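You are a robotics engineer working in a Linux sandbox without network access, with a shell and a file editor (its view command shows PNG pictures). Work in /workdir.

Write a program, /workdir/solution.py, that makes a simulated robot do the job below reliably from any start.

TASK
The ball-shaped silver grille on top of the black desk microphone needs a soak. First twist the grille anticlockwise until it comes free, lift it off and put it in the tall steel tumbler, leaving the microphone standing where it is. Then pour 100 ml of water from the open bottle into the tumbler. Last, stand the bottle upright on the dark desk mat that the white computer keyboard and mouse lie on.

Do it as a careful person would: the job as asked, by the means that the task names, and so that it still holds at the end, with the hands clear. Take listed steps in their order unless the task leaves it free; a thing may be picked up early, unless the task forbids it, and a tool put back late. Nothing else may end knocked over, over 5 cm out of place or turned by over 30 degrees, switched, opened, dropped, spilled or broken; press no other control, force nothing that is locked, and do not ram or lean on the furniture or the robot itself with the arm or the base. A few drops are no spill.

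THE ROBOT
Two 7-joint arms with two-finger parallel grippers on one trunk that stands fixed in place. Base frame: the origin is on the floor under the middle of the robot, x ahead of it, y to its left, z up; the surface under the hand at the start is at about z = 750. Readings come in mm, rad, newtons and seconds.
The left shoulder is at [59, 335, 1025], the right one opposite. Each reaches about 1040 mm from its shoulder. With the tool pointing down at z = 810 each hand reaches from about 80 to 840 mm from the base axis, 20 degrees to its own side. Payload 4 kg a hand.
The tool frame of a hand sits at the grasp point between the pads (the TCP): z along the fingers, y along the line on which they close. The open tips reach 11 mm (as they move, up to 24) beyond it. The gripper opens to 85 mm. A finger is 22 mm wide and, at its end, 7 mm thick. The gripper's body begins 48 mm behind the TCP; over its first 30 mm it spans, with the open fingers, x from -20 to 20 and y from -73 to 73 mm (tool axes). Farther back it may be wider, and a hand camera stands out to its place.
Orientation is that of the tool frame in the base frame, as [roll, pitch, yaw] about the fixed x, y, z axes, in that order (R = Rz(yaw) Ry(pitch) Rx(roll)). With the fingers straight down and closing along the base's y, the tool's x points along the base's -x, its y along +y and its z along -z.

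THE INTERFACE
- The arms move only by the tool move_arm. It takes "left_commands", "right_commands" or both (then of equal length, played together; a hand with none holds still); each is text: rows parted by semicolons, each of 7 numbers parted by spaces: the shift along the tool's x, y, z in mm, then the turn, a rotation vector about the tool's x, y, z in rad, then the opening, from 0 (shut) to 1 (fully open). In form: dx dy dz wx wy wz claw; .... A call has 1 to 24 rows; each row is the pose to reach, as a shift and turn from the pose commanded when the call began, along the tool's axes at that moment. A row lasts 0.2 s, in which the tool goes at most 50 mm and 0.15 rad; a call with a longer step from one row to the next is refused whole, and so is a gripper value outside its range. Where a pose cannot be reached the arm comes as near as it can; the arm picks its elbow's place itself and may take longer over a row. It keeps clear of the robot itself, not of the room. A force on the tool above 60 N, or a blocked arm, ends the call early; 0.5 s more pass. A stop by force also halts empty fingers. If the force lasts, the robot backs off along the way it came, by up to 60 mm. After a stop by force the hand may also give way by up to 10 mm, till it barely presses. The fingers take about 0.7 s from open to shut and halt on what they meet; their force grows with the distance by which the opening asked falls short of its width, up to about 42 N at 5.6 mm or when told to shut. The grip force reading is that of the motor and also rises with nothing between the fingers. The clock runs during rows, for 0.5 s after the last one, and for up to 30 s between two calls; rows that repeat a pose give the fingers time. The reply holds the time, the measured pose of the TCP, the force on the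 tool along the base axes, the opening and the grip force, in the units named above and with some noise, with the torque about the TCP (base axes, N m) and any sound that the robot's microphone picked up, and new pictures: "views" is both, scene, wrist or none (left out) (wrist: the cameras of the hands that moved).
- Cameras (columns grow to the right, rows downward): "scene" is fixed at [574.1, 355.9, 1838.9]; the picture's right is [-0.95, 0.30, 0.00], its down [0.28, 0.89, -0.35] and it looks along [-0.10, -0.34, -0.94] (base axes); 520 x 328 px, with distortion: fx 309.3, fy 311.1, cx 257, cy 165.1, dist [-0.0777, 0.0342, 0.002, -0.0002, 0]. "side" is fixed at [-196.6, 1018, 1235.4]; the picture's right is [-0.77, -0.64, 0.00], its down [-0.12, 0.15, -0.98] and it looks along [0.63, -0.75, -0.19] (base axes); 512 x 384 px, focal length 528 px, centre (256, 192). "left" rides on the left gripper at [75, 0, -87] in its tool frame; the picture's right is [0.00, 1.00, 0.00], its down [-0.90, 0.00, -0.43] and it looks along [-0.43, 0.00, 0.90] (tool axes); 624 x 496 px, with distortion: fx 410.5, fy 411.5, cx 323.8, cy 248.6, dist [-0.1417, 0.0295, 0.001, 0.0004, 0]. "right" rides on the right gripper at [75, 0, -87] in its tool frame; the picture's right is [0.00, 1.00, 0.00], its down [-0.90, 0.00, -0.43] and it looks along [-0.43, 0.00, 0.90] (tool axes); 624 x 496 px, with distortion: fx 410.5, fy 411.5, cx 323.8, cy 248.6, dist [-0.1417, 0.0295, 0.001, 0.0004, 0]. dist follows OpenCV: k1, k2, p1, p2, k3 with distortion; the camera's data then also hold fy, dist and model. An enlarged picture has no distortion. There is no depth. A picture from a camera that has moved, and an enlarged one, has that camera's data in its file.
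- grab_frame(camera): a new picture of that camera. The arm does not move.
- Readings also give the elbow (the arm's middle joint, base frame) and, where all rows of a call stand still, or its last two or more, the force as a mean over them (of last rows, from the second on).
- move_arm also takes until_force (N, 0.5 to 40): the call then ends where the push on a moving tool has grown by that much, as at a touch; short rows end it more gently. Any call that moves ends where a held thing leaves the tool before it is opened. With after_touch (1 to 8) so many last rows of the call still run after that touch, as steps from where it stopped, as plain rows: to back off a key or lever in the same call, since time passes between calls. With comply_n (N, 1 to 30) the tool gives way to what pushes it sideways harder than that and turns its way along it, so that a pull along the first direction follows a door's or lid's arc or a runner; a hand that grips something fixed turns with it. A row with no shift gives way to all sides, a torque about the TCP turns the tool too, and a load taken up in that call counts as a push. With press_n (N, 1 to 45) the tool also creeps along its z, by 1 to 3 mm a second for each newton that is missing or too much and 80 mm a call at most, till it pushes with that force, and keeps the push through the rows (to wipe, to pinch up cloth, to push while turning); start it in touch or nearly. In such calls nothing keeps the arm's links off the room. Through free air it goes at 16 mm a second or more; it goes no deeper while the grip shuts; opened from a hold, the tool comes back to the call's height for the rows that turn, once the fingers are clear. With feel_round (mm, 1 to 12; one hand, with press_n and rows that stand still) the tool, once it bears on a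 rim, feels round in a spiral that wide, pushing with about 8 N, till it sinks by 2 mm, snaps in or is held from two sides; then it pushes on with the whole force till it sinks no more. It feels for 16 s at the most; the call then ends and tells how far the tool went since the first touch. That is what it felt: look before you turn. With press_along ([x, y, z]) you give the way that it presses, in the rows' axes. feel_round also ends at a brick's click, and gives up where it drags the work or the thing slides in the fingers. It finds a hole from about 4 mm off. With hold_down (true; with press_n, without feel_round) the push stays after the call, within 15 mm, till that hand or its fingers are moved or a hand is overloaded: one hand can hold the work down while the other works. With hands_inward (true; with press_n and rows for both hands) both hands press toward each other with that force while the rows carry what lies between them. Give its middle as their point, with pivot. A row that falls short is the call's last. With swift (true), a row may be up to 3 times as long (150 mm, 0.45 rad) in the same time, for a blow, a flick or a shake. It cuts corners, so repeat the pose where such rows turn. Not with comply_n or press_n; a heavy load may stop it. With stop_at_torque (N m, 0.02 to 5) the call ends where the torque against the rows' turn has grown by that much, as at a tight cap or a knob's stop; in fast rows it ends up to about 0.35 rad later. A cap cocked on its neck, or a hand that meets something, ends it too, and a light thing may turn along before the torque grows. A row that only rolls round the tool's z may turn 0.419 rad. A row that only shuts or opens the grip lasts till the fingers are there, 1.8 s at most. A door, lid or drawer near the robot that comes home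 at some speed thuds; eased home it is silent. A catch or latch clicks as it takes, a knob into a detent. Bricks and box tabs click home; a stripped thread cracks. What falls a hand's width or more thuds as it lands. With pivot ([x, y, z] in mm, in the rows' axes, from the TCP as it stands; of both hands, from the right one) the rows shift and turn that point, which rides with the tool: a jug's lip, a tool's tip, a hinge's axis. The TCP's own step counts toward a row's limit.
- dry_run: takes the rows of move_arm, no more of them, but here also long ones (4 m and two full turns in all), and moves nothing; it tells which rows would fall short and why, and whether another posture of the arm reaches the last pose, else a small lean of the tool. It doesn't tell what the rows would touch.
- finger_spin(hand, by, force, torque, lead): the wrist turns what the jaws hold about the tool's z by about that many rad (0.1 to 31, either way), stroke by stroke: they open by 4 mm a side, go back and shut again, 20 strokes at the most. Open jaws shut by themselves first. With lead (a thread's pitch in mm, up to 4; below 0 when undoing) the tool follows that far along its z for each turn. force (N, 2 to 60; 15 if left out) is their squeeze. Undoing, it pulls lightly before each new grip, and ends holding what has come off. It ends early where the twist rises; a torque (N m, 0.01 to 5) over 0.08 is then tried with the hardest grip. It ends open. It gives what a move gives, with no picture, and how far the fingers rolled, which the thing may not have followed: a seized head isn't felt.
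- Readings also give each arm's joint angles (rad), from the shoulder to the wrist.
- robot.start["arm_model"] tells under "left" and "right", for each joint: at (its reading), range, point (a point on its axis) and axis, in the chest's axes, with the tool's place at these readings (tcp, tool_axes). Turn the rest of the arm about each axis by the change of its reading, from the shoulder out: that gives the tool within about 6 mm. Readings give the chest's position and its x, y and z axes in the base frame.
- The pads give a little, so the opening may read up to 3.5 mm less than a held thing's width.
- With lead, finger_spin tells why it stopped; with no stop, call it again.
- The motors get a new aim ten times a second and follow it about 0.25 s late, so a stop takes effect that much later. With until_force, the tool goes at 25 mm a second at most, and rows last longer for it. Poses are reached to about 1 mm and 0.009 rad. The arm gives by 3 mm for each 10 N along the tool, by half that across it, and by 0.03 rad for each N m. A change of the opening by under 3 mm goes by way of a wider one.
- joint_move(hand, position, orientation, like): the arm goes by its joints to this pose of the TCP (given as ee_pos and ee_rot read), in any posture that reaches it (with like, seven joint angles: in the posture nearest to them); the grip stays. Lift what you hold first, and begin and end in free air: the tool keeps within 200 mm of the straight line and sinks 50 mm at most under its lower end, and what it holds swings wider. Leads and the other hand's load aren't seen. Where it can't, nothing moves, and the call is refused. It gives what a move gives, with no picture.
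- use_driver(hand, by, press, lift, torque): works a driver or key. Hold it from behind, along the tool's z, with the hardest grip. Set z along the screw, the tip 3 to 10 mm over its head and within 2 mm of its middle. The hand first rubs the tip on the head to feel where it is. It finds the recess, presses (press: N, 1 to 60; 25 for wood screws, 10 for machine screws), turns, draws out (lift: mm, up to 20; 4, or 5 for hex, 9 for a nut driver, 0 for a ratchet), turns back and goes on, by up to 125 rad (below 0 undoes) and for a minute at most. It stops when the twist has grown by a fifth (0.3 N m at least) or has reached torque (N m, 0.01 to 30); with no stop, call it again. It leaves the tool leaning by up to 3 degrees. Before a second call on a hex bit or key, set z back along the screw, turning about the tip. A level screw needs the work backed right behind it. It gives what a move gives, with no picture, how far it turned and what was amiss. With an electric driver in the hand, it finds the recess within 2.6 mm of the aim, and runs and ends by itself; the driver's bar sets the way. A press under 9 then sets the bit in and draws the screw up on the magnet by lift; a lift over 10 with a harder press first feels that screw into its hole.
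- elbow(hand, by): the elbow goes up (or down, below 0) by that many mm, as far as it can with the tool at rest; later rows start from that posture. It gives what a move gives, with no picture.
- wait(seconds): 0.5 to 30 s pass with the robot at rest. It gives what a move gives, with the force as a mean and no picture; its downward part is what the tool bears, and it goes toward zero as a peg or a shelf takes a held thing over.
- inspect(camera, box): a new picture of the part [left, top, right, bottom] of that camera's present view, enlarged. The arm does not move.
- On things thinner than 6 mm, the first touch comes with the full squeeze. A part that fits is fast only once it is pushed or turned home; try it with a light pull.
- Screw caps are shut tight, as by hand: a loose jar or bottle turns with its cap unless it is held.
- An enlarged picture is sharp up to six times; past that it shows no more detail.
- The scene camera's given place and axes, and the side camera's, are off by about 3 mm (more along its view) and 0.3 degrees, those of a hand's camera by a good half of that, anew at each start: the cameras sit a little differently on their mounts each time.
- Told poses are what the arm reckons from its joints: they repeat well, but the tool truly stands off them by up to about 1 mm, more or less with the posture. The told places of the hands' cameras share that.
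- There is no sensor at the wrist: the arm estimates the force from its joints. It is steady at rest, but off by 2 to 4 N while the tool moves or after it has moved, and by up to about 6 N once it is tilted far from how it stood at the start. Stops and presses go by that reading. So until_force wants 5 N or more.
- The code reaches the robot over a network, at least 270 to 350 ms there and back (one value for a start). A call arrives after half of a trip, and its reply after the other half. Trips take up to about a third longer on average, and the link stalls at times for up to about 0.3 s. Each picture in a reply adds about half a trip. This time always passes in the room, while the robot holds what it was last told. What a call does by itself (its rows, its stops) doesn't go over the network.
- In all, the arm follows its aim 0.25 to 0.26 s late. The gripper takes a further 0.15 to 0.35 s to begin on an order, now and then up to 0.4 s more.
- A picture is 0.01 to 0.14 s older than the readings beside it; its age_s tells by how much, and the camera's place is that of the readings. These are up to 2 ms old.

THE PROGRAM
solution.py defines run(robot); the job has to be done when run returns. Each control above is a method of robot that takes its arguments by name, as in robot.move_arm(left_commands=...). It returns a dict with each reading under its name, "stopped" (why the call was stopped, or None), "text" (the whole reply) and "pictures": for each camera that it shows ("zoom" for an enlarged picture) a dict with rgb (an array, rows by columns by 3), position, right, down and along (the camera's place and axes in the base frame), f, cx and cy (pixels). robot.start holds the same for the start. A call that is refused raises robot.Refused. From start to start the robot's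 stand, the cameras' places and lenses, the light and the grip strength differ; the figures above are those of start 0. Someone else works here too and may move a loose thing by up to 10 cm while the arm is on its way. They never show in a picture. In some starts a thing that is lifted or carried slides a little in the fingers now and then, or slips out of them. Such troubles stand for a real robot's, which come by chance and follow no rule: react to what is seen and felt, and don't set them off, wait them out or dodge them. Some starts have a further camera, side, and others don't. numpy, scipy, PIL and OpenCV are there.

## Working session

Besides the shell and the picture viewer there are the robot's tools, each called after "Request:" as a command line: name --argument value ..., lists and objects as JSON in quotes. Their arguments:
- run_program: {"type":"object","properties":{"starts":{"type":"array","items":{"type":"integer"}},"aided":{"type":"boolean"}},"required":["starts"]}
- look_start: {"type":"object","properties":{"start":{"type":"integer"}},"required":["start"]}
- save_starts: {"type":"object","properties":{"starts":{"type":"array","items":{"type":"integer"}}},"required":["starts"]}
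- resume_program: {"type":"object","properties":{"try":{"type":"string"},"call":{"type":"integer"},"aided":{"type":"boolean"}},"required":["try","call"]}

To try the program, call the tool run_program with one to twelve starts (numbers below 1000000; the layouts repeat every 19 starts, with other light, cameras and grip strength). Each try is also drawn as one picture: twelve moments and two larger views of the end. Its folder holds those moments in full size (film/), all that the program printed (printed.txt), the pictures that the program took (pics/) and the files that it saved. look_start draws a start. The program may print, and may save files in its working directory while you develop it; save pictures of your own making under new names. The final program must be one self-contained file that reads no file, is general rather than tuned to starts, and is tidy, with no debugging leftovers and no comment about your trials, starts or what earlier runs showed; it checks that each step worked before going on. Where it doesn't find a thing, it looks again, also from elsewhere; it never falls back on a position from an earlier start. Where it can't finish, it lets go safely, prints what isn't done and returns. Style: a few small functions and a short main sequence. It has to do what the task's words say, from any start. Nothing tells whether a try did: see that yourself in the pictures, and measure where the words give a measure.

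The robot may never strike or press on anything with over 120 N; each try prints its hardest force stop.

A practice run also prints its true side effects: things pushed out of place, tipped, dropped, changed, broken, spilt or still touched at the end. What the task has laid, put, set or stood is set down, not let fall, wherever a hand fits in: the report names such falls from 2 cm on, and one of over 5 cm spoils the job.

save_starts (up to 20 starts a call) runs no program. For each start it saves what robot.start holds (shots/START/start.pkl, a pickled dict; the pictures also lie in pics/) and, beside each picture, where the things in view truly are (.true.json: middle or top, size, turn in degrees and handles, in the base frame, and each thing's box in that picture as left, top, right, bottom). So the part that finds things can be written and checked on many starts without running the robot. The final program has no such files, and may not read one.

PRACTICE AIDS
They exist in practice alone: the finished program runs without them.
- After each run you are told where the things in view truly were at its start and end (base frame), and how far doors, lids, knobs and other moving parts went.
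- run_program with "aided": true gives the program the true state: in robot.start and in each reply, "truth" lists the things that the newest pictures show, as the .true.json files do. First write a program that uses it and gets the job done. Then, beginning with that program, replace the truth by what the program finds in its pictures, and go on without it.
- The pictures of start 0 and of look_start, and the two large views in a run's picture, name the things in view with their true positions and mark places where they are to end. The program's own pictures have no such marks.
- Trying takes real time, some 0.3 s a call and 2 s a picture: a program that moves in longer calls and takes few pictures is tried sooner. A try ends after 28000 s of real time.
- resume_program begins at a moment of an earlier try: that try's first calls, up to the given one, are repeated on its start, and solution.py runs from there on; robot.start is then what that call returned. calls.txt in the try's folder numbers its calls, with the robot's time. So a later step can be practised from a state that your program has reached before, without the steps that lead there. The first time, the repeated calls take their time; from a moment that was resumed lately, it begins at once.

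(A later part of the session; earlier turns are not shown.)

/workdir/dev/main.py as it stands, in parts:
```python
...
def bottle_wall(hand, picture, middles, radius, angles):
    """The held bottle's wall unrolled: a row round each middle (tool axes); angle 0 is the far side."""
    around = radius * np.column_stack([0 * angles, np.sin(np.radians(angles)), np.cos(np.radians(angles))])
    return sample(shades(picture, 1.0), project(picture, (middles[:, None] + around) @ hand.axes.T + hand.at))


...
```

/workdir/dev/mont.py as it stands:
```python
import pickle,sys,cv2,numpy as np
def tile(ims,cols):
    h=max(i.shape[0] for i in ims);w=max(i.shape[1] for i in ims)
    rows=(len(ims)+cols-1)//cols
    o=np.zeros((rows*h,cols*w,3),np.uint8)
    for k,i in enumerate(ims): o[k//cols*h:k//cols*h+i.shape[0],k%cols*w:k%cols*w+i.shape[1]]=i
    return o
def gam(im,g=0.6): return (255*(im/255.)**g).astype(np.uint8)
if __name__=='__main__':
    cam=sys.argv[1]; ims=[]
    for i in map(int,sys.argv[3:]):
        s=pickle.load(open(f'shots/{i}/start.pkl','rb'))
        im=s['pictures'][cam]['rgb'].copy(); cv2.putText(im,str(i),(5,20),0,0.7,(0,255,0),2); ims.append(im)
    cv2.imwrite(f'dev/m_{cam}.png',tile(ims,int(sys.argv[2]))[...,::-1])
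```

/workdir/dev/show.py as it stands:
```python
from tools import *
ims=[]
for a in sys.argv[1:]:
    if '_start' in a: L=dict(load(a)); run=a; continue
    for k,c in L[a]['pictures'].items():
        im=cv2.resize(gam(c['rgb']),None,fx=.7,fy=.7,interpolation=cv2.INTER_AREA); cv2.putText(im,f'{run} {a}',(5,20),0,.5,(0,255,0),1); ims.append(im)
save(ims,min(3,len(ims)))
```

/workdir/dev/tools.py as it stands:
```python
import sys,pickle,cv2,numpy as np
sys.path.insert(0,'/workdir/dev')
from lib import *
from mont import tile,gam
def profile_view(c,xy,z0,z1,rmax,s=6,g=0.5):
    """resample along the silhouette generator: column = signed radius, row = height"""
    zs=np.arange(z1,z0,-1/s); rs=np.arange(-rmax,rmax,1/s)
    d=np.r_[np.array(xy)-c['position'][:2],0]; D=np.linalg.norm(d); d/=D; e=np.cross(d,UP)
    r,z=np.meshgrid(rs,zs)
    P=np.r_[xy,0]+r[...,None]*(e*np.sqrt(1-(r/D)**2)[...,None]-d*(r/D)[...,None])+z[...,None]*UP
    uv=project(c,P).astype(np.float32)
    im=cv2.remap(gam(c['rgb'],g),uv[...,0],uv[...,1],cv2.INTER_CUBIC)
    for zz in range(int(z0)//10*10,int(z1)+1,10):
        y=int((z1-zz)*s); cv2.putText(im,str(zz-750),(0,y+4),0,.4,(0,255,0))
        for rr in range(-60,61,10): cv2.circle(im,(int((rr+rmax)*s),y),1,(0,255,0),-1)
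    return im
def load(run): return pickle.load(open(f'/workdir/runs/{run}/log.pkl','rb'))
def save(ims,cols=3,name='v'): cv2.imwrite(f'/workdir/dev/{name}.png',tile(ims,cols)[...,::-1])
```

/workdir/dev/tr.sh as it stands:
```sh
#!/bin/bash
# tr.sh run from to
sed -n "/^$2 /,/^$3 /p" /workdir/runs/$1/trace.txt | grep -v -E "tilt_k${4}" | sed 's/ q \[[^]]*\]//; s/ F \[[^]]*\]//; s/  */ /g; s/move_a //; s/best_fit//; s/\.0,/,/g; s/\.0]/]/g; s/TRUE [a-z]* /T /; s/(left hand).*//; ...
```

```bash
cd /workdir; sed -n 360,760p dev/main.py
```

```text
# ---------------------------------------------------------------- pouring

def kept_ml(tilt):
    """What stays in the bottle at this tilt: its volume below the lip."""
    z = np.arange(1.5, BOTTLE_HEIGHT)
    radius = np.interp(z, [1, 8, 136, 145, 188, BOTTLE_HEIGHT], [BORE - 5, BORE, BORE, BORE - 2, 12.3, MOUTH])
    s = np.clip((MOUTH - (BOTTLE_HEIGHT - z) / np.tan(np.radians(tilt))) / radius, -1, 1)
    return (radius ** 2 * (np.arccos(s) - s * np.sqrt(1 - s * s))).sum() / 1000


def tilt_keeping(ml):
    tilts = np.arange(95, 55, -0.5)
    return np.interp(ml, [kept_ml(t) for t in tilts], tilts)


def pour_pose(tumbler, tilt):
    """Pose of the left hand: the bottle beside the tumbler when upright, its lip over it when tilted."""
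    heading = easy_heading(tumbler)
    ahead = np.cross(toward(heading), UP)
    lip = (tumbler + ahead * np.interp(tilt, [0, 45, 68], [-110, -35, -8])
           + UP * np.interp(tilt, [0, 20, 45, 70], [BOTTLE_HEIGHT + LIFT, 250, 220, TUMBLER_HEIGHT + 22]))
    lean = turned(toward(heading), tilt)
    return lip - lean @ (UP * (BOTTLE_HEIGHT - BOTTLE_GRIP) + ahead * MOUTH), lean @ aimed(heading)


# ---------------------------------------------------------------- the job

class Job:
    def __init__(self, robot):
        self.robot = robot
        self.left, self.right = Hand(robot, "left"), Hand(robot, "right")
        self.places = {}
        self.mat = None  # free places on the mat
        self.seat = None  # how the bottle sat in the hand when it was gripped
        self.full = None  # ml in the bottle before pouring
        self.content = 400  # ml that it should hold now

    def search(self, hand, name, detect):
        """Run the detector where the hand is, then from other points above, till it finds the thing."""
        middle = np.append(hand.at[:2], max(hand.at[2], DESK + CLEAR))
        for shift in (None, (-50, 0), (40, -70), (60, -180), (-40, -180), (-60, 70), (40, 70), (80, 0)):
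            if shift:
                hand.follow(hand.line(middle + [*shift, 0]))
            found = detect()
            if found is not None:
                return found
        raise Trouble(f"the {name} is nowhere to be seen")

    def find(self, hand, name):
        self.places[name] = self.search(hand, name, lambda: locate(name, [self.left.picture(), self.right.picture()]))

    def confirm(self, hand, name, shape=None):
        """Whether this hand's camera sees the thing where it was; refines its place."""
        score, place = best_fit(SHAPES[shape or name], [hand.picture()], self.places[name], 112)
        there = score > LEAST_CONFIRM and apart(place, self.places[name]) < 12
        if there:
            self.places[name] = place
        return there

    def others(self, name):
        return [place for other, place in self.places.items() if other != name]

    def survey(self):
        pictures = [self.left.picture(), self.right.picture()]
        self.mat = self.search(self.left, "desk mat", lambda: mat_spots(self.left.picture()))
        for name, hand in (("microphone", self.right), ("tumbler", self.left), ("bottle", self.left)):
            self.places[name] = locate(name, pictures)
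            if self.places[name] is None:
                self.find(hand, name)

    def approach(self, name, height, heading):
        """Bring the level left hand round a standing thing. Returns whether it was there at each stage."""
        hand = self.left
        try:
            hand.swing(self.places[name] - toward(heading) * 130 + UP * CLEAR, aimed(heading, 15))
        except self.robot.Refused:
            return False
        for back, up, dip, step in ((105, 25, 3, 35), (62, 20, 0, 25), (0, 0, 0, 15)):
            if not self.confirm(hand, name):
                return False
            hand.move(self.places[name] - toward(heading) * back + UP * (height + up), aimed(heading, dip), step)
        return True

    def take_from_side(self, name, height, width, wish):
        hand = self.left
        for turn in (0, 0, -10, 10, -20, 20):
            heading = free_heading(self.places[name], self.others(name), wish(self.places[name])) + turn
            if self.approach(name, height, heading) and hand.grip(width):
                return
            if apart(hand.at, self.places[name]) < 90:
                hand.withdraw()
            hand.rise()
            self.find(hand, name)
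        raise Trouble(f"the {name} could not be gripped")

    def unscrew_grille(self):
        hand = self.right
        hand.swing(self.places["microphone"] + UP * CLEAR + [40, -130, 0], aimed(-90, 90))
        self.find(hand, "microphone")
        self.take_from_side("microphone", HANDLE_GRIP, HANDLE_WIDTH, lambda place: -45)
        hand.move(self.places["microphone"] + UP * 280, aimed(-90, 90))
        sights = []
        for angle in (-180, 180):  # opposite views cancel the error of the camera's mount
            sights.append(best_fit(SHAPES["mounted grille"], [hand.picture()], self.places["microphone"], 4)[1])
            hand.roll(angle)
        self.places["microphone"] = np.mean(sights, 0)
        hand.mount = hand.axes.T @ (sights[1] - sights[0]) / 2
        hand.settle(self.places["microphone"] + UP * GRILLE_GRIP, aimed(-90, 90), step=15)
        for _ in range(3):
            why = hand.read(self.robot.finger_spin(hand="right", by=-14, force=25, torque=1.5, lead=-THREAD_PITCH))
            if why and "come off" in why:
                break
        else:
            raise Trouble("the grille does not come free")
        hand.claw, hand.held = 0, hand.opening

    def release_microphone(self):
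        """Take the left arm off the microphone and out of the right arm's way."""
        if self.left.held:
            self.right.move(self.places["microphone"] + [70, -100, 260], aimed(0, 90))
            self.left.withdraw()
            self.left.rise()
            self.left.swing(self.places["bottle"] + [0, 150, CLEAR], aimed(-90, 20))

    def pick_up_grille(self):
        """Find the fallen grille and grip it from above, with the camera turned away from its neighbour."""
        self.release_microphone()
        hand, pictures = self.right, [self.left.picture()]

        def detect():
            pictures.append(hand.picture())
            return locate_grille(pictures, self.places.values())

        grille = self.search(hand, "grille", detect)
        nearest = min(self.places.values(), key=lambda place: apart(place, grille))
        axes = aimed(bearing(grille - nearest), 90)
        hand.swing(grille + UP * CLEAR, axes)
        hand.move(grille + UP * 130, axes, step=10, until_force=10)
        score, grille = best_fit(SHAPES["grille"], [hand.picture()], grille, 20)
        if score > LEAST_CONFIRM:
            hand.move(grille + UP * 29, axes, step=10, until_force=10)
            hand.grip(GRILLE_WIDTH)

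    def carry_grille(self):
        """Bring the held grille into the tumbler's mouth, as deep as the fingers go, and let go."""
        hand = self.right
        hand.move(np.append(hand.at[:2], DESK + 260), step=12)
        hand.roll(hand.wrist)
        self.release_microphone()
        for _ in range(4):
            for offset in ((-20, -40, 260), (-22, 0, 225)):
                hand.move(self.places["tumbler"] + offset, aimed(0, 90))
                if not self.confirm(hand, "tumbler", "rim"):
                    break
            else:
                hand.move(self.places["tumbler"] + UP * (TUMBLER_HEIGHT + 45), aimed(0, 90))
                hand.move(self.places["tumbler"] + UP * (TUMBLER_HEIGHT + 23), step=5, until_force=7)
                hand.set_claw(0.72)
                return
            hand.rise()
            self.find(hand, "tumbler")
        raise Trouble("the tumbler does not stay in view")

    def grille_is_in(self):
        """Look straight down into the tumbler, whose bare floor would mirror the light."""
        floor = self.places["tumbler"] + UP * 4
        self.right.move(floor + [-60, 0, 276], aimed(0, 80))
        picture = self.right.picture()
        return glare(picture, floor) < 0.9 and best_fit(SHAPES["grille"], [picture], floor, 4)[0] > 0.5

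    def put_grille_in(self):
        for _ in range(4):
            try:
                if not self.right.held:
                    self.pick_up_grille()
                if self.right.held:
                    self.carry_grille()
            except Slipped as slip:
                print("The grille slipped:", slip)
            if not self.right.held:
                self.right.rise()
                self.right.claw = 1
                if self.grille_is_in():
                    return
        raise Trouble("the grille is not in the tumbler")

    def grip_bottle_again(self):
        """Set the slipped bottle down and grip it where it stands. Returns whether that worked."""
        hand = self.left
        self.lower_bottle()
        hand.move(np.append(hand.at[:2], DESK + BOTTLE_GRIP), step=5, until_force=10)
        if bottle_seat(hand, hand.picture()) is None or not hand.grip(BOTTLE_WIDTH):
            hand.withdraw()
            hand.rise()
        return bool(hand.held)

    def take_bottle(self, again):
        hand = self.left
        if not (again and self.grip_bottle_again()):
            self.find(hand, "bottle")
            self.take_from_side("bottle", BOTTLE_GRIP, BOTTLE_WIDTH, easy_heading)
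        self.seat = None
        self.check_seat()
        hand.move(hand.at + UP * LIFT, step=9)
        self.check_seat()

    def carry_bottle(self, goal, heading):
        """Carry the bottle low and upright, round the tumbler on the hand's side."""
        hand, tumbler = self.left, self.places["tumbler"]
        ends = [[(bearing(at - tumbler) - h) % 360 + h, apart(at, tumbler), h]
                for at, h in ((hand.at, hand.heading()), (goal, heading))]
        count = int(np.clip(apart(hand.at, goal) / 8, 3, 24))
        eased = (1 - np.cos(np.pi * np.arange(1, count + 1) / count)) / 2
        hand.follow([(tumbler + toward(angle) * far + UP * (BOTTLE_GRIP + LIFT), aimed(h))
                     for angle, far, h in np.outer(1 - eased, ends[0]) + np.outer(eased, ends[1])])

    def lower_bottle(self):
        """Lower the bottle till it touches, and open the fingers."""
        hand = self.left
        if hand.held:
            hand.move(hand.at, aimed(bearing(hand.axes[:, 2])))
            hand.move(np.append(hand.at[:2], DESK + BOTTLE_GRIP - 3), step=2, until_force=8)
        hand.set_claw(1)

    def watch_tumbler(self):
        self.right.move(self.places["tumbler"] - 150 * toward(65) + UP * CLEAR, aimed(65, 35))

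    def check_seat(self):
        """A picture of the held bottle and its seat in the hand, which must not have changed."""
        picture = self.left.picture()
        seat = bottle_seat(self.left, picture)
        if self.seat is None:
            self.seat = seat
        if seat is None or np.abs(seat - self.seat).max() > 5.5:
            raise Slipped("it sits differently in the fingers")
        return picture, seat

    def gauge(self):
        """Measure the ml in the upright, held bottle."""
        self.left.rest(1.0)
        level = water_level(self.left, *self.check_seat(), FLOOR + self.content / ML_PER_MM)
        self.content = (level - FLOOR) * ML_PER_MM
        self.full = self.full or self.content

    def tip_bottle(self, ml, extra):
        """Tilt the bottle so far that about this much runs out, and right it. Returns the tilt, if it poured."""
        hand, tumbler = self.left, self.places["tumbler"]
        try:
            hand.follow([pour_pose(tumbler, t) for t in np.linspace(5, 70, 14)])
            self.check_seat()
            if not self.confirm(self.right, "tumbler", "covered tumbler"):
                return None
            self.content -= ml
            tilt = tilt_keeping(self.content) + extra
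            hand.follow([pour_pose(tumbler, t) for t in np.linspace(70, tilt - 1, 14)])
            for _ in range(4):
                if hand.tilt() < tilt - 0.1:
                    hand.move(*pour_pose(tumbler, tilt - 0.1))
            hand.rest(5.0)
            return hand.tilt()
        finally:
            hand.follow([pour_pose(tumbler, t) for t in hand.tilt() * (1 - np.linspace(0, 1, 21)[1:] ** 1.3)])

    def pour_rest(self):
        """Pour in rounds, each corrected by the level that the last one left."""
        tilt, extras = None, []
        for _ in range(8):
            if not self.confirm(self.right, "tumbler"):
                self.find(self.right, "tumbler")
                self.watch_tumbler()
            tumbler = self.places["tumbler"]
            self.carry_bottle(pour_pose(tumbler, 0)[0], easy_heading(tumbler))
            self.gauge()
            missing = WANTED_ML - (self.full - self.content)
            if missing < DRIBBLE:
                print(f"Poured {self.full - self.content:.0f} ml.")
                return
            if tilt:
                extras.append(np.clip(tilt - tilt_keeping(self.content), -4, 4))
            share = min(missing, 65) if missing > 25 else missing - DRIBBLE
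            tilt = self.confirm(self.right, "tumbler") and self.tip_bottle(share, np.mean(extras or 0.5))
        raise Trouble("too little water comes out")

    def stand_on_mat(self):
        spot = min(self.mat, key=lambda s: apart(s, self.left.at)
                   + 10 * sum(max(0, 200 - apart(s, other)) for other in self.others("bottle")))
        self.carry_bottle(spot, free_heading(spot, self.others("bottle"), easy_heading(spot)))
        self.lower_bottle()
        self.places["bottle"] = spot

    def with_bottle(self, action):
        """Do the action with the bottle in hand, gripping it anew whenever it slips."""
        for slips in range(10):
            try:
                if slips or not self.left.held:
                    self.take_bottle(again=slips > 0)
                return action()
            except Slipped as slip:
                print("The bottle slipped:", slip)
        raise Trouble("the bottle keeps slipping")

    def pour_water(self):
        self.watch_tumbler()
        self.with_bottle(self.pour_rest)

    def put_bottle_away(self):
        for _ in range(3):
            self.with_bottle(self.stand_on_mat)
            self.left.withdraw()
            self.left.rise()
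            if not self.confirm(self.left, "bottle"):
                self.find(self.left, "bottle")
            if apart(self.mat, self.places["bottle"]).min() < 50:
                return
        raise Trouble("the bottle does not stay on the mat")

    def let_go(self):
        """Set down what the hands hold and draw them back."""
        for hand in (self.right, self.left):
            try:
                if hand.held:
                    hand.move(np.append(hand.at[:2], DESK + 25), step=5, until_force=8)
                hand.withdraw()
            except (Trouble, self.robot.Refused) as trouble:
                print(f"The {hand.side} hand could not draw back:", trouble)


def run(robot):
    job = Job(robot)
    steps = [("find the things", job.survey),
             ("unscrew the grille", job.unscrew_grille),
             ("put the grille in the tumbler", job.put_grille_in),
             ("pour the water", job.pour_water),
             ("stand the bottle on the mat", job.put_bottle_away)]
    for index, (_, step) in enumerate(steps):
        try:
            step()
        except (Trouble, robot.Refused) as trouble:
            job.let_go()
            print(f"Stopped: {trouble}. Not done: {', '.join(name for name, _ in steps[index:])}.")
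            return
    print("Done.")
```

```bash
cd /workdir; cat dev/wrap.py; cat dev/fault.py; cat runs/013_start25/printed.txt; dev/tr.sh 013_start25 48 110 '|grille|tumbler|microphone'
```

```text
# ---- practice logging
import pickle, time
np.set_printoptions(precision=1, suppress=True, linewidth=200)
_LOG=[]; _OUT=open('trace.txt','w')
def _p(*a): print(*a,file=_OUT,flush=True)
class _Proxy:
    def __init__(s,r): s.r=r; s.start=r.start; s.Refused=r.Refused; s.n=0; s.last={}; s.pose=r.start; s.t0=time.time()
    def __getattr__(s,k):
        def f(**kw):
            s.n+=1; assert s.n<330,'call cap'
            r=getattr(s.r,k)(**kw)
            side=kw.get('hand') or ('right' if 'right_commands' in kw else 'left')
            if k=='grab_frame':
                _LOG.append((str(s.n),dict(r,pose={a:b for a,b in s.pose.items() if '_ee_' in a}))); _p(s.n,'pic',kw['camera'])
            else:
                s.pose=r
                _p(s.n,'%.0f'%r['t'],k[:6],side[0],np.array(r[side+'_ee_pos']),'t%.2f'%np.degrees(np.arccos(Rotation.from_euler('xyz',r[side+'_ee_rot']).as_matrix()[2,0])),'F',np.array(r[side+'_wrist_force']).round(),'o',r[side+'_opening'],r[side+'_grasp_force'],'q',np.array(r[side+'_joint angles']),' | '.join(l for l in r['text'].split('\n') if not l.startswith(('left','right','chest','t:'))))
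            for t in r.get('truth',[]):
                if t['name'] in ('desk microphone','water bottle','steel tumbler','microphone grille','lid'):
                    v=(t['centre'],t.get('tilt'))
                    if s.last.get(t['name'])!=v: s.last[t['name']]=v; _p('      TRUE',t['name'],*v)
            return r
        return f
def _trace(name,fmt):
    g=globals()[name]
    def f(*a):
        r=g(*a); _p('    ',name,fmt(a,r)); return r
    globals()[name]=f
_trace('best_fit',lambda a,r:f"{[k for k in SHAPES if SHAPES[k] is a[0]]} {r[0]:.2f} {r[1]}")
_trace('glare',lambda a,r:r); _trace('bottle_seat',lambda a,r:r); _trace('water_level',lambda a,r:f'{r:.1f} exp {a[3]:.1f}'); _trace('tilt_keeping',lambda a,r:f'{a[0]:.0f} {r:.2f}')
_run=run
def run(robot):
    p=_Proxy(robot)
    try: _run(p)
    finally: pickle.dump(_LOG,open('log.pkl','wb')); print('calls',p.n,'pics',len(_LOG),'real',round(time.time()-p.t0))

# ---- practice fault injection
_IDS={0: [387.5, 248.3], 1: [450.0, 93.9], 2: [436.0, 146.1], 3: [427.0, 170.1], 4: [443.4, 123.4], 5: [436.3, 143.8], 6: [320.2, 197.0], 7: [444.6, 118.2], 8: [356.3, 120.4], 9: [397.5, 229.7], 11: [439.3, 134.6], 12: [366.7, 81.8], 13: [344.0, 151.9], 14: [424.9, 175.8], 16: [335.2, 170.6], 19: [416.6, 194.0]}
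_FAULT={0:('tumbler',-100,0),1:('tumbler',60,-60),2:('tumbler',0,65),3:('bottle',-100,0),4:('bottle',70,-70),6:('bottle',0,100),9:('microphone',-70,70),7:('microphone',50,-85),
        5:('drop',90,-90),8:('drop',120,120),12:('fall',0,0),19:('drop',20,200)}
_clean=_run; _USE=(5,8,12)
def _run(robot):
    if not any(np.linalg.norm(np.array(v)-robot.start['left_ee_pos'][:2])<.3 for k,v in _IDS.items() if k in _USE): return _clean(robot)
    sid=min(_IDS,key=lambda i:np.linalg.norm(np.array(_IDS[i])-robot.start['left_ee_pos'][:2])); name,dx,dy=_FAULT[sid]; d=np.array([dx,dy,0.]); print('FAULT',name,dx,dy)
    survey,take,release=Job.survey,Job.take_from_side,Job.release_microphone; todo=[1]
    def new_survey(s):
        survey(s)
        if name in('drop','fall'): return
        h=s.left; home=h.at,h.axes
        s.right.swing(s.places["microphone"] + UP * CLEAR + [40, -230, 0], aimed(-90, 90))
        take(s,name,*{'tumbler':(90,70,lambda p:-45),'bottle':(105,61,easy_heading),'microphone':(100,27,lambda p:-45)}[name])
        p=h.at; h.move(p+UP*18,step=8); h.move(p+UP*18+d,step=15); h.move(p+d-UP*2,step=3,until_force=8); h.withdraw(); h.rise(); h.swing(*home); _p('---- moved')
    def new_take(s,n,*a):
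        if n==name and todo: todo.pop(); s.places[n]=s.places[n]-d
        take(s,n,*a)
    def new_release(s):
        release(s)
        if name=='drop' and todo:
            todo.pop(); h=s.right; h.move(s.places['microphone']+d+UP*260); h.move(h.at-UP*205); w=h.held; h.set_claw(.8); h.move(h.at+UP*205); h.set_claw(0); h.held=w; _p('---- dropped')
    Job.survey,Job.take_from_side,Job.release_microphone=new_survey,new_take,new_release
    if name=='fall': Job.lower_bottle=lambda s:(s.left.move(s.left.at+UP*6),s.left.set_claw(1))
    if _LOOK:
        def look(s): s.search(s.right,'x',lambda:[s.left.picture(),s.right.picture(),None][2])
        Job.pick_up_grille=look
    _clean(robot)
_LOOK=False
The bottle slipped: it sits differently in the fingers
The bottle slipped: it sits differently in the fingers
The bottle slipped: the left hand lost its hold
Stopped: the bottle is nowhere to be seen. Not done: pour the water, stand the bottle on the mat.
calls 122 pics 51 real 566
48 pic left  ['bottle'] 0.62 [471.5 199.]
49 134 l [471.8 198.7 855.7] t0.16 o 85.2 0.1 
50 136 l [471.2 199.4 855.4] t0.10 o 60.9 28.9  T bottle [471, 199, 857] 051 pic left bottle_seat [-0.3 -1. 1.6]
52 138 l [471.7 199. 881.9] t0.01 o 60.3 27.8  T bottle [472, 199, 880] 053 pic left bottle_seat [-4.2 -1. 1. ]54 pic right
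55 145 l [618.8 44.5 880.3] t0.10 o 60.3 27.9  T bottle [619, 45, 879] 0
56 147 wait l [618.9 44.6 880. ] t0.10 o 60.3 27.5  T bottle [619, 45, 878] 057 pic left bottle_seat [-3.8 -1. 1.2] water_level 138.3 exp 137.158 pic right
59 152 l [611.7 44.9 905.5] t69.89 o 60.9 28.4  T bottle [613, 45, 905] 7060 pic left T bottle [614, 46, 905] 70 bottle_seat None
61 158 l [619.9 44.1 880.5] t0.10 o 60.3 28.0  T bottle [620, 44, 879] 0
62 159 l [620.1 44.3 881. ] t0.33 o 60.3 28.0  T bottle [620, 44, 880] 0
63 162 l [620.9 44.7 861.1] t0.01 o 60.3 28.2 stopped in row 14  T bottle [621, 45, 860] 0
64 164 wait l [620.9 44.7 861.2] t0.01 o 60.3 27.9 
65 165 l [620.9 44.7 861.5] t0.01 o 85.2 0.1  T bottle [621, 45, 859] 0
66 166 l [620.5 44.4 854.4] t0.01 o 85.2 0.0 67 pic left bottle_seat [ 6.3 -2. -1.9]
68 169 l [621. 44.4 855.1] t0.22 o 60.3 28.2  T bottle [621, 44, 860] 069 pic left bottle_seat [ 3.2 -1. 1.8]
70 172 l [620.7 44.3 880.4] t0.01 o 60.3 28.6  T bottle [621, 45, 860] 071 pic left bottle_seat None
72 174 l [620.8 44.3 880.6] t0.01 o 60.3 29.2 
73 175 l [621.2 44.8 880.3] t0.01 o 60.3 29.1 stopped in row 5 
74 177 wait l [621. 44.4 880.4] t0.01 o 60.3 28.7 
75 178 l [620.9 44.4 880.4] t0.01 o 85.2 0.1  T bottle [621, 45, 859] 0
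76 180 l [620.6 44. 855. ] t0.01 o 85.2 0.0 77 pic left bottle_seat [ 5.2 -1.8 -2.1]
78 183 l [621.3 44.6 855.6] t0.22 o 60.3 28.5 79 pic left bottle_seat [ 2.7 -1. 0.4]
80 185 l [620.5 44.1 880.3] t0.01 o 59.7 27.1  T bottle [621, 45, 883] 081 pic left bottle_seat [ 1.6 -1. 0.1]82 pic right T bottle [621, 45, 884] 0
83 188 l [620.1 44.7 881. ] t0.10 o 59.7 27.1  T bottle [620, 46, 884] 0
84 190 wait l [620.1 44.8 881.1] t0.10 o 59.7 26.4 85 pic left bottle_seat [ 1.1 -1. 0.1] water_level 138.3 exp 138.386 pic right
87 195 l [612.2 44.9 905.2] t69.32 o 51.6 27.6  T bottle [657, 44, 881] 5688 pic left bottle_seat None
89 201 l [627.9 42.7 910.7] t7.90 o 45.6 24.5  T bottle [650, 42, 855] 26
90 202 l [619.8 44.8 881.7] t0.39 o 85.2 0.2  T bottle [630, 41, 853] 37
91 204 l [621.4 44.7 864.3] t1.42 o 85.5 0.7 stopped in row 6  T bottle [627, 41, 852] 3992 pic left bottle_seat None
93 206 l [620.3 44.7 865.2] t1.19 o 85.5 0.1  T bottle [626, 41, 852] 39
94 208 l [623.3 145.4 864. ] t0.79 o 85.2 0.4  T bottle [637, 128, 838] 55
95 210 l [ 623.6 144.2 1100.6] t15.23 o 85.2 0.0  T bottle [621, 166, 784] 9096 pic left97 pic right  ['bottle'] 0.33 [490.2 31.5]
98 213 l [ 573.7 144.9 1100.8] t14.83 o 85.2 0.0 99 pic left100 pic right  ['bottle'] 0.37 [490.8 33.]
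101 218 l [ 663.2 74.4 1101.2] t14.89 o 85.2 0.0 102 pic left103 pic right  ['bottle'] 0.35 [490.8 32.8]
104 223 l [ 684. -35.5 1099.1] t14.89 o 85.2 0.0 105 pic left106 pic right  ['bottle'] 0.34 [491. 32.8]
107 226 l [ 583.7 -35.5 1100.9] t14.77 o 85.2 0.0 108 pic left109 pic right  ['bottle'] 0.34 [490. 31.]
110 231 l [ 565.7 212.2 1101.9] t14.89 o 85.2 0.2 
```

```bash
cd /workdir; sed -n '/^57 /,/^96 /p' runs/013_start25/trace.txt | sed 's/ q \[[^]]*\]//; s/  */ /g' | cut -c1-250; cd dev; python show.py 013_start25 57 60 85 86 88 92
```

```text
57 pic left
 bottle_seat [-3.8 -1. 1.2]
 water_level 138.3 exp 137.1
58 pic right
 best_fit ['tumbler'] 0.72 [499. 48.5 750. ]
59 152 move_a l [611.7 44.9 905.5] t69.89 F [-2. 2. -7.] o 60.9 28.4 
 TRUE water bottle [613.0, 45.0, 905.0] 70
60 pic left
 TRUE water bottle [614.0, 46.0, 905.0] 70
 bottle_seat None
61 158 move_a l [619.9 44.1 880.5] t0.10 F [-2. 0. -4.] o 60.3 28.0 
 TRUE water bottle [620.0, 44.0, 879.0] 0
62 159 move_a l [620.1 44.3 881. ] t0.33 F [-2. 1. -5.] o 60.3 28.0 
 TRUE water bottle [620.0, 44.0, 880.0] 0
63 162 move_a l [620.9 44.7 861.1] t0.01 F [-3. 1. -4.] o 60.3 28.2 stopped in row 14 (left hand): the force on the tool changed by as much as was asked; the commanded pose now lies on the row's line, as far along as the tool got
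 TRUE water bottle [621.0, 45.0, 860.0] 0
64 164 wait l [620.9 44.7 861.2] t0.01 F [-2. 1. -5.] o 60.3 27.9 
65 165 move_a l [620.9 44.7 861.5] t0.01 F [-2. 1. -1.] o 85.2 0.1 
 TRUE water bottle [621.0, 45.0, 859.0] 0
66 166 move_a l [620.5 44.4 854.4] t0.01 F [-2. 1. -1.] o 85.2 0.0 
67 pic left
 bottle_seat [ 6.3 -2. -1.9]
68 169 move_a l [621. 44.4 855.1] t0.22 F [-1. 3. -1.] o 60.3 28.2 
 TRUE water bottle [621.0, 44.0, 860.0] 0
69 pic left
 bottle_seat [ 3.2 -1. 1.8]
70 172 move_a l [620.7 44.3 880.4] t0.01 F [-2. 2. -7.] o 60.3 28.6 
 TRUE water bottle [621.0, 45.0, 860.0] 0
71 pic left
 bottle_seat None
72 174 move_a l [620.8 44.3 880.6] t0.01 F [-3. 2. -8.] o 60.3 29.2 
73 175 move_a l [621.2 44.8 880.3] t0.01 F [-3. 2. -6.] o 60.3 29.1 stopped in row 5 (left hand): the force on the tool changed by as much as was asked; the commanded pose now lies on the row's line, as far along as the tool got
74 177 wait l [621. 44.4 880.4] t0.01 F [-2. 3. -4.] o 60.3 28.7 
75 178 move_a l [620.9 44.4 880.4] t0.01 F [-3. 2. -3.] o 85.2 0.1 
 TRUE water bottle [621.0, 45.0, 859.0] 0
76 180 move_a l [620.6 44. 855. ] t0.01 F [-2. 2. -1.] o 85.2 0.0 
77 pic left
 bottle_seat [ 5.2 -1.8 -2.1]
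78 183 move_a l [621.3 44.6 855.6] t0.22 F [-3. 2. 0.] o 60.3 28.5 
79 pic left
 bottle_seat [ 2.7 -1. 0.4]
80 185 move_a l [620.5 44.1 880.3] t0.01 F [-2. 1. -8.] o 59.7 27.1 
 TRUE water bottle [621.0, 45.0, 883.0] 0
81 pic left
 bottle_seat [ 1.6 -1. 0.1]
82 pic right
 TRUE water bottle [621.0, 45.0, 884.0] 0
 best_fit ['tumbler'] 0.73 [499.2 48.5 750. ]
83 188 move_a l [620.1 44.7 881. ] t0.10 F [-2. 1. -6.] o 59.7 27.1 
 TRUE water bottle [620.0, 46.0, 884.0] 0
84 190 wait l [620.1 44.8 881.1] t0.10 F [-2. 1. -6.] o 59.7 26.4 
85 pic left
 bottle_seat [ 1.1 -1. 0.1]
 water_level 138.3 exp 138.3
86 pic right
 best_fit ['tumbler'] 0.72 [499. 48.8 750. ]
87 195 move_a l [612.2 44.9 905.2] t69.32 F [-3. 2. -7.] o 51.6 27.6 
 TRUE water bottle [657.0, 44.0, 881.0] 56
88 pic left
 bottle_seat None
89 201 move_a l [627.9 42.7 910.7] t7.90 F [ 2. 2. 32.] o 45.6 24.5 
 TRUE water bottle [650.0, 42.0, 855.0] 26
90 202 move_a l [619.8 44.8 881.7] t0.39 F [-4. 2. -3.] o 85.2 0.2 
 TRUE water bottle [630.0, 41.0, 853.0] 37
91 204 move_a l [621.4 44.7 864.3] t1.42 F [-2. 2. -3.] o 85.5 0.7 stopped in row 6 (left hand): the force on the tool changed by as much as was asked; the commanded pose now lies on the row's line, as far along as the tool got
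 TRUE water bottle [627.0, 41.0, 852.0] 39
92 pic left
 bottle_seat None
93 206 move_a l [620.3 44.7 865.2] t1.19 F [-1. 3. -0.] o 85.5 0.1 
 TRUE water bottle [626.0, 41.0, 852.0] 39
94 208 move_a l [623.3 145.4 864. ] t0.79 F [-4. 1. -4.] o 85.2 0.4 
 TRUE water bottle [637.0, 128.0, 838.0] 55
95 210 move_a l [ 623.6 144.2 1100.6] t15.23 F [-2. 1. -2.] o 85.2 0.0 
 TRUE water bottle [621.0, 166.0, 784.0] 90
96 pic left
```

View /workdir/dev/v.png

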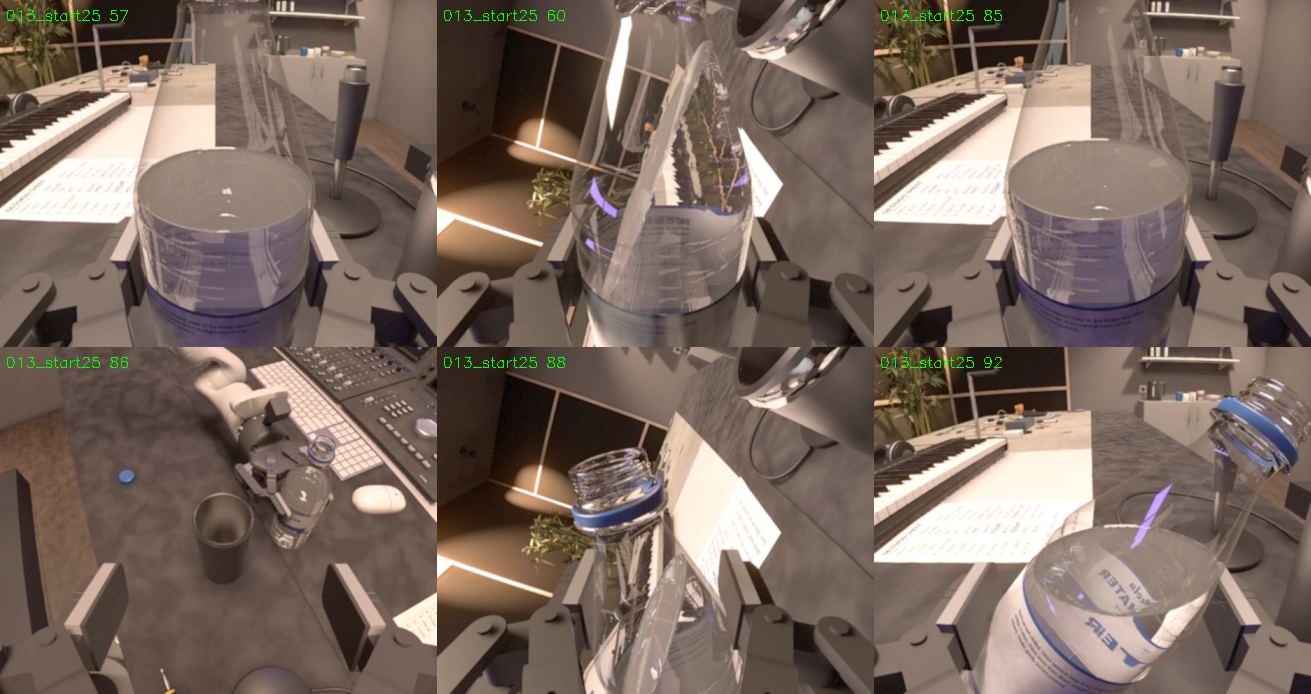

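```bash
cd /workdir/dev; cat tools.py; cat ps.py; cat b2.py | head -40; ls ../runs | tr '\n' ' '
```

```text
import sys,pickle,cv2,numpy as np
sys.path.insert(0,'/workdir/dev')
from lib import *
from mont import tile,gam
def profile_view(c,xy,z0,z1,rmax,s=6,g=0.5):
    """resample along the silhouette generator: column = signed radius, row = height"""
    zs=np.arange(z1,z0,-1/s); rs=np.arange(-rmax,rmax,1/s)
    d=np.r_[np.array(xy)-c['position'][:2],0]; D=np.linalg.norm(d); d/=D; e=np.cross(d,UP)
    r,z=np.meshgrid(rs,zs)
    P=np.r_[xy,0]+r[...,None]*(e*np.sqrt(1-(r/D)**2)[...,None]-d*(r/D)[...,None])+z[...,None]*UP
    uv=project(c,P).astype(np.float32)
    im=cv2.remap(gam(c['rgb'],g),uv[...,0],uv[...,1],cv2.INTER_CUBIC)
    for zz in range(int(z0)//10*10,int(z1)+1,10):
        y=int((z1-zz)*s); cv2.putText(im,str(zz-750),(0,y+4),0,.4,(0,255,0))
        for rr in range(-60,61,10): cv2.circle(im,(int((rr+rmax)*s),y),1,(0,255,0),-1)
    return im
def load(run): return pickle.load(open(f'/workdir/runs/{run}/log.pkl','rb'))
def save(ims,cols=3,name='v'): cv2.imwrite(f'/workdir/dev/{name}.png',tile(ims,cols)[...,::-1])
import sys,re,glob
for f in sorted(glob.glob(f'/workdir/runs/{sys.argv[1]}*/trace.txt')):
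    out=[]; on=False
    for l in open(f):
        w=l.split()
        if w[0]=='bottle_seat': on=True; v=re.findall(r'-?[\d.]+',l); out.append('S%s,%s'%(v[0],v[2]) if v else 'SNone')
        elif 'covered' in l: out.append('c'+w[3])
        elif w[0]=='water_level': out.append('\n   W'+w[1])
        
        elif on and len(w)>3 and w[3]=='l':
            t=float(re.search(r'\] t([\d.]+)',l).group(1))
            if t>72 and w[2]=='wait': out.append('t%.2f'%t+(' o'+re.search(r' o ([\d.]+)',l).group(1) if w[2]=='wait' else ''))
    print(f.split('/')[-2],*out)
from b1 import *
rng=np.random.default_rng(0)
D=list(shots('01[01]*','bottle'))
for d in D:
    if d[4][0]>600: d[4][2]=753
for low in (1,0):
    E=[d for d in D if (d[2]['position'][2]<1000)==low]; V=[[(d[2],Mn.features(d[2],1.0))] for d in E]
    for kind,h,r in (('blue',199,15.3),('ring',200,15),('front',110,32),('front',64,32.4),('front',3,31.6)):
        print(kind,h,np.array([np.mean([Mn.fit([(kind,h+dh,r)],d[4][None],v)[0] for d,v in zip(E,V)]) for dh in range(-5,6)]).round(2))
for name in ('bottle','microphone','rim','tumbler','covered tumbler'):
    D=list(shots('011*',name)); D=D[::max(1,len(D)//24)]; sh=Mn.SHAPES[name]; R=[]; F=[]
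    for d in D:
        t=Mn.best_fit(sh,[d[2]],d[4],8)[0]; w=Mn.best_fit(sh,[d[2]],d[4],112)[0]; R.append((t,t/w))
        for _ in range(2):
            o=Mn.toward(rng.uniform(0,360))*rng.uniform(25,100); f=Mn.best_fit(sh,[d[2]],d[4]+o,8)[0]; F.append((f,f/t))
    R=np.array(R);F=np.array(F); print(name,len(D),'true min',R.min(0),'false',np.sort(F[:,0])[-4:],np.sort(F[:,1])[-4:])
002_start0 003_start4 004_start4 005_start4 006_start4 007_start4 008_start0 008_start1 008_start2 009_start3 009_start5 009_start6 009_start7 009_start8 009_start9 010_start10 010_start11 010_start12 010_start13 010_start14 010_start15 010_start16 010_start17 011_start18 011_start19 011_start20 011_start21 011_start22 011_start23 011_start25 011_start28 012_start0 012_start1 012_start12 012_start2 012_start3 012_start4 012_start5 012_start6 012_start7 012_start8 012_start9 013_start12 013_start17 013_start23 013_start25 013_start5 013_start8 
```

```bash
cd /workdir/dev; cat > s1.py <<'E'
from tools import *
import main as Mn, glob, re, types
from scipy.spatial.transform import Rotation
np.set_printoptions(precision=2,suppress=True,linewidth=200)
def seats(pat):
    for f in sorted(glob.glob(f'/workdir/runs/{pat}/trace.txt')):
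        run=f.split('/')[-2]; L=None; n=None; T=None
        for l in open(f):
            w=l.split()
            if w[0].isdigit(): n=w[0]
            elif 'TRUE water' in l: T=np.array(re.findall(r'-?[\d.]+',l)[:3],float)
            elif w[0]=='bottle_seat':
                L=L or dict(load(run)); r=L[n]
                h=types.SimpleNamespace(at=np.array(r['pose']['left_ee_pos']),axes=Rotation.from_euler('xyz',r['pose']['left_ee_rot']).as_matrix())
                yield run,n,h,r['pictures']['left'],(h.axes.T@(T-h.at) if T is not None else None)
if __name__=='__main__':
    D=list(seats('01[123]*')); pickle.dump(D,open('/tmp/seats.pkl','wb'))
    shifts = np.mgrid[-14:8:0.5, -6:6.1:1, -6:13:0.5].reshape(3, -1).T
    up=[]
    for run,n,h,p,T in D:
        line, above = (Mn.bottle_wall(h, p, shifts + [5 + dx, 0, 0], 32, np.arange(108, 253, 3))[..., 0] for dx in (-0.7, 0.9))
        c=np.clip(above-line,-1,1).mean(1)
        if h.axes[2,0]<.9 or c.max()<.6: print(run,n,'tilt' if h.axes[2,0]<.9 else 'UP','%.2f'%c.max(),shifts[c.argmax()],T.round())
        else: up.append(c.max())
    print(len(up),np.sort(up)[:20])
E
python s1.py
```

```text
011_start18 62 tilt 0.55 [-3.5  0.   6.5] [2. 1. 3.]
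011_start18 74 tilt 0.50 [-6.   1.   7.5] [1. 0. 3.]
011_start19 62 tilt 0.60 [0.5 1.  1.5] [ 1.  0. -1.]
011_start19 74 tilt 0.53 [-1.  2.  3.] [ 2.  0. -1.]
011_start20 62 tilt 0.52 [-4.5 -1.   8. ] [1. 1. 4.]
011_start20 74 tilt 0.59 [-4.5  0.   8. ] [1. 1. 5.]
011_start21 62 tilt 0.61 [-2.  1.  5.] [1. 0. 5.]
011_start21 74 tilt 0.61 [-2.5  0.   5.5] [ 1. -1.  7.]
011_start22 62 tilt 0.52 [1.  0.  1.5] [ 2.  0. -2.]
011_start22 74 tilt 0.59 [-2.5  0.   3.5] [ 1. -0. -1.]
011_start23 55 UP 0.23 [-8.   0.  10.5] [-25.   0.  -1.]
011_start23 76 UP 0.27 [-12.5   0.   -4. ] [-21.  -0.  -2.]
011_start23 104 tilt 0.64 [-3.  1.  3.] [ 1.  0. -2.]
011_start25 55 UP 0.23 [-10.5   4.   -5.5] [-25.   0.   0.]
011_start25 76 UP 0.23 [-9.5 -2.  -6. ] [-26.   0.   0.]
011_start25 104 tilt 0.48 [-0.5  0.   2.5] [1. 0. 1.]
011_start25 116 tilt 0.44 [-4.5  0.   2.5] [ 0. -1. -1.]
011_start28 62 tilt 0.52 [0.5 2.  2. ] [2. 1. 2.]
011_start28 74 tilt 0.57 [1.5 2.  1. ] [2. 1. 3.]
012_start0 84 tilt 0.55 [-2.5 -1.   4.5] [ 1. -1.  2.]
012_start0 96 tilt 0.53 [-3.5  0.   5.5] [ 1. -1.  2.]
012_start1 84 tilt 0.61 [-1.5  0.   3. ] [ 1. -0.  1.]
012_start1 96 tilt 0.65 [-0.5 -1.   2. ] [ 1. -1. -0.]
012_start3 86 tilt 0.58 [-3.  -1.   6.5] [1. 0. 2.]
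012_start3 98 tilt 0.51 [-6. -1.  8.] [ 1. -0.  1.]
012_start3 110 tilt 0.53 [-3.  0.  6.] [2. 0. 1.]
012_start4 86 tilt 0.59 [-2.  0.  2.] [ 0. -0. -2.]
012_start4 98 tilt 0.58 [-1.5  0.   1.5] [ 0. -0. -2.]
012_start6 86 tilt 0.46 [-5.  1.  3.] [ 1. -0.  1.]
012_start6 98 tilt 0.53 [-4.   1.   2.5] [ 1. -0.  1.]
012_start7 85 tilt 0.65 [-1. -1.  3.] [ 1. -0. -2.]
012_start7 97 tilt 0.60 [ 0. -1.  2.] [ 1. -0. -2.]
012_start7 109 tilt 0.64 [-1.5 -1.   2.5] [ 1.  0. -2.]
013_start12 60 tilt 0.46 [-4.5  1.   5. ] [ 1. -0.  1.]
013_start12 73 tilt 0.48 [-4.5  1.   4.5] [0. 0. 1.]
013_start17 60 tilt 0.55 [-4.   4.   4.5] [-0.  0.  2.]
013_start17 72 tilt 0.39 [-5.   3.   0.5] [-4.  0.  1.]
013_start17 90 tilt 0.61 [-1.  4.  9.] [ 4. -1.  5.]
013_start23 60 tilt 0.64 [-1.  0.  3.] [ 1. -1. -1.]
013_start23 74 tilt 0.55 [-3.5  0.   2. ] [-0. -1. -3.]
013_start25 53 UP 0.59 [-3.5 -1.   0.5] [-2. -0. -0.]
013_start25 60 tilt 0.36 [-4.  -1.   0.5] [-2. -0. -1.]
013_start25 71 UP 0.24 [-10.    0.   -5.5] [-20.  -0.  -1.]
013_start25 77 UP 0.54 [ 5. -2. -2.] [ 4. -0. -1.]
013_start25 88 tilt 0.19 [-13.   3.  -4.] [-50.   7.  -0.]
013_start25 92 UP 0.28 [-9.  -6.  -5.5] [-12.  -5.   3.]
013_start5 84 tilt 0.62 [-3.  1.  5.] [ 1.  0. -0.]
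013_start5 99 tilt 0.61 [-3.   1.   5.5] [ 1. -0. -0.]
013_start8 84 tilt 0.61 [ 0. -1.  3.] [ 1. -0.  1.]
013_start8 96 tilt 0.52 [-3.  0.  6.] [1. 0. 1.]
115 [0.62 0.62 0.62 0.62 0.63 0.63 0.63 0.64 0.65 0.65 0.66 0.66 0.66 0.66 0.66 0.66 0.66 0.66 0.67 0.67]
```

```bash
cd /workdir/dev; cat > s2.py <<'E'
from s1 import *
D=pickle.load(open('/tmp/seats.pkl','rb'))
shifts = np.mgrid[-14:8:0.5, -6:6.1:1, -6:13:0.5].reshape(3, -1).T
R=[];K=[]
for run,n,h,p,T in D:
    line, above = (Mn.bottle_wall(h, p, shifts + [5 + dx, 0, 0], 32, np.arange(108, 253, 3))[..., 0] for dx in (-0.7, 0.9))
    d=above-line; i=np.clip(d,-1,1).mean(1).argmax()
    R.append([np.clip(d[i],-1,1).mean()]+[np.clip(d[i],-k,k).mean()/k for k in (.1,.2,.3,.5)]+[np.median(d[i]),np.percentile(d[i],25)])
    K.append(2 if T[0]<-11 else 1 if h.axes[2,0]<.9 else 0)
R=np.array(R);K=np.array(K)
print('up\n',np.sort(R[K==0],0)[:3]);print('tilt\n',np.sort(R[K==1],0)[:4]);print('false\n',np.sort(R[K==2],0)[-4:])
E
python s2.py
```

```text
up
 [[0.54 0.76 0.76 0.74 0.69 0.61 0.14]
 [0.59 0.78 0.78 0.78 0.74 0.63 0.24]
 [0.62 0.79 0.79 0.78 0.76 0.66 0.26]]
tilt
 [[0.36 0.56 0.54 0.54 0.53 0.31 0.02]
 [0.39 0.58 0.61 0.62 0.55 0.41 0.03]
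 [0.44 0.62 0.63 0.64 0.59 0.43 0.04]
 [0.46 0.62 0.65 0.64 0.6  0.45 0.08]]
false
 [[ 0.23  0.32  0.31  0.3   0.28  0.04 -0.  ]
 [ 0.24  0.33  0.32  0.3   0.32  0.04 -0.  ]
 [ 0.27  0.49  0.4   0.37  0.33  0.06  0.  ]
 [ 0.28  0.77  0.72  0.64  0.46  0.27  0.12]]
```

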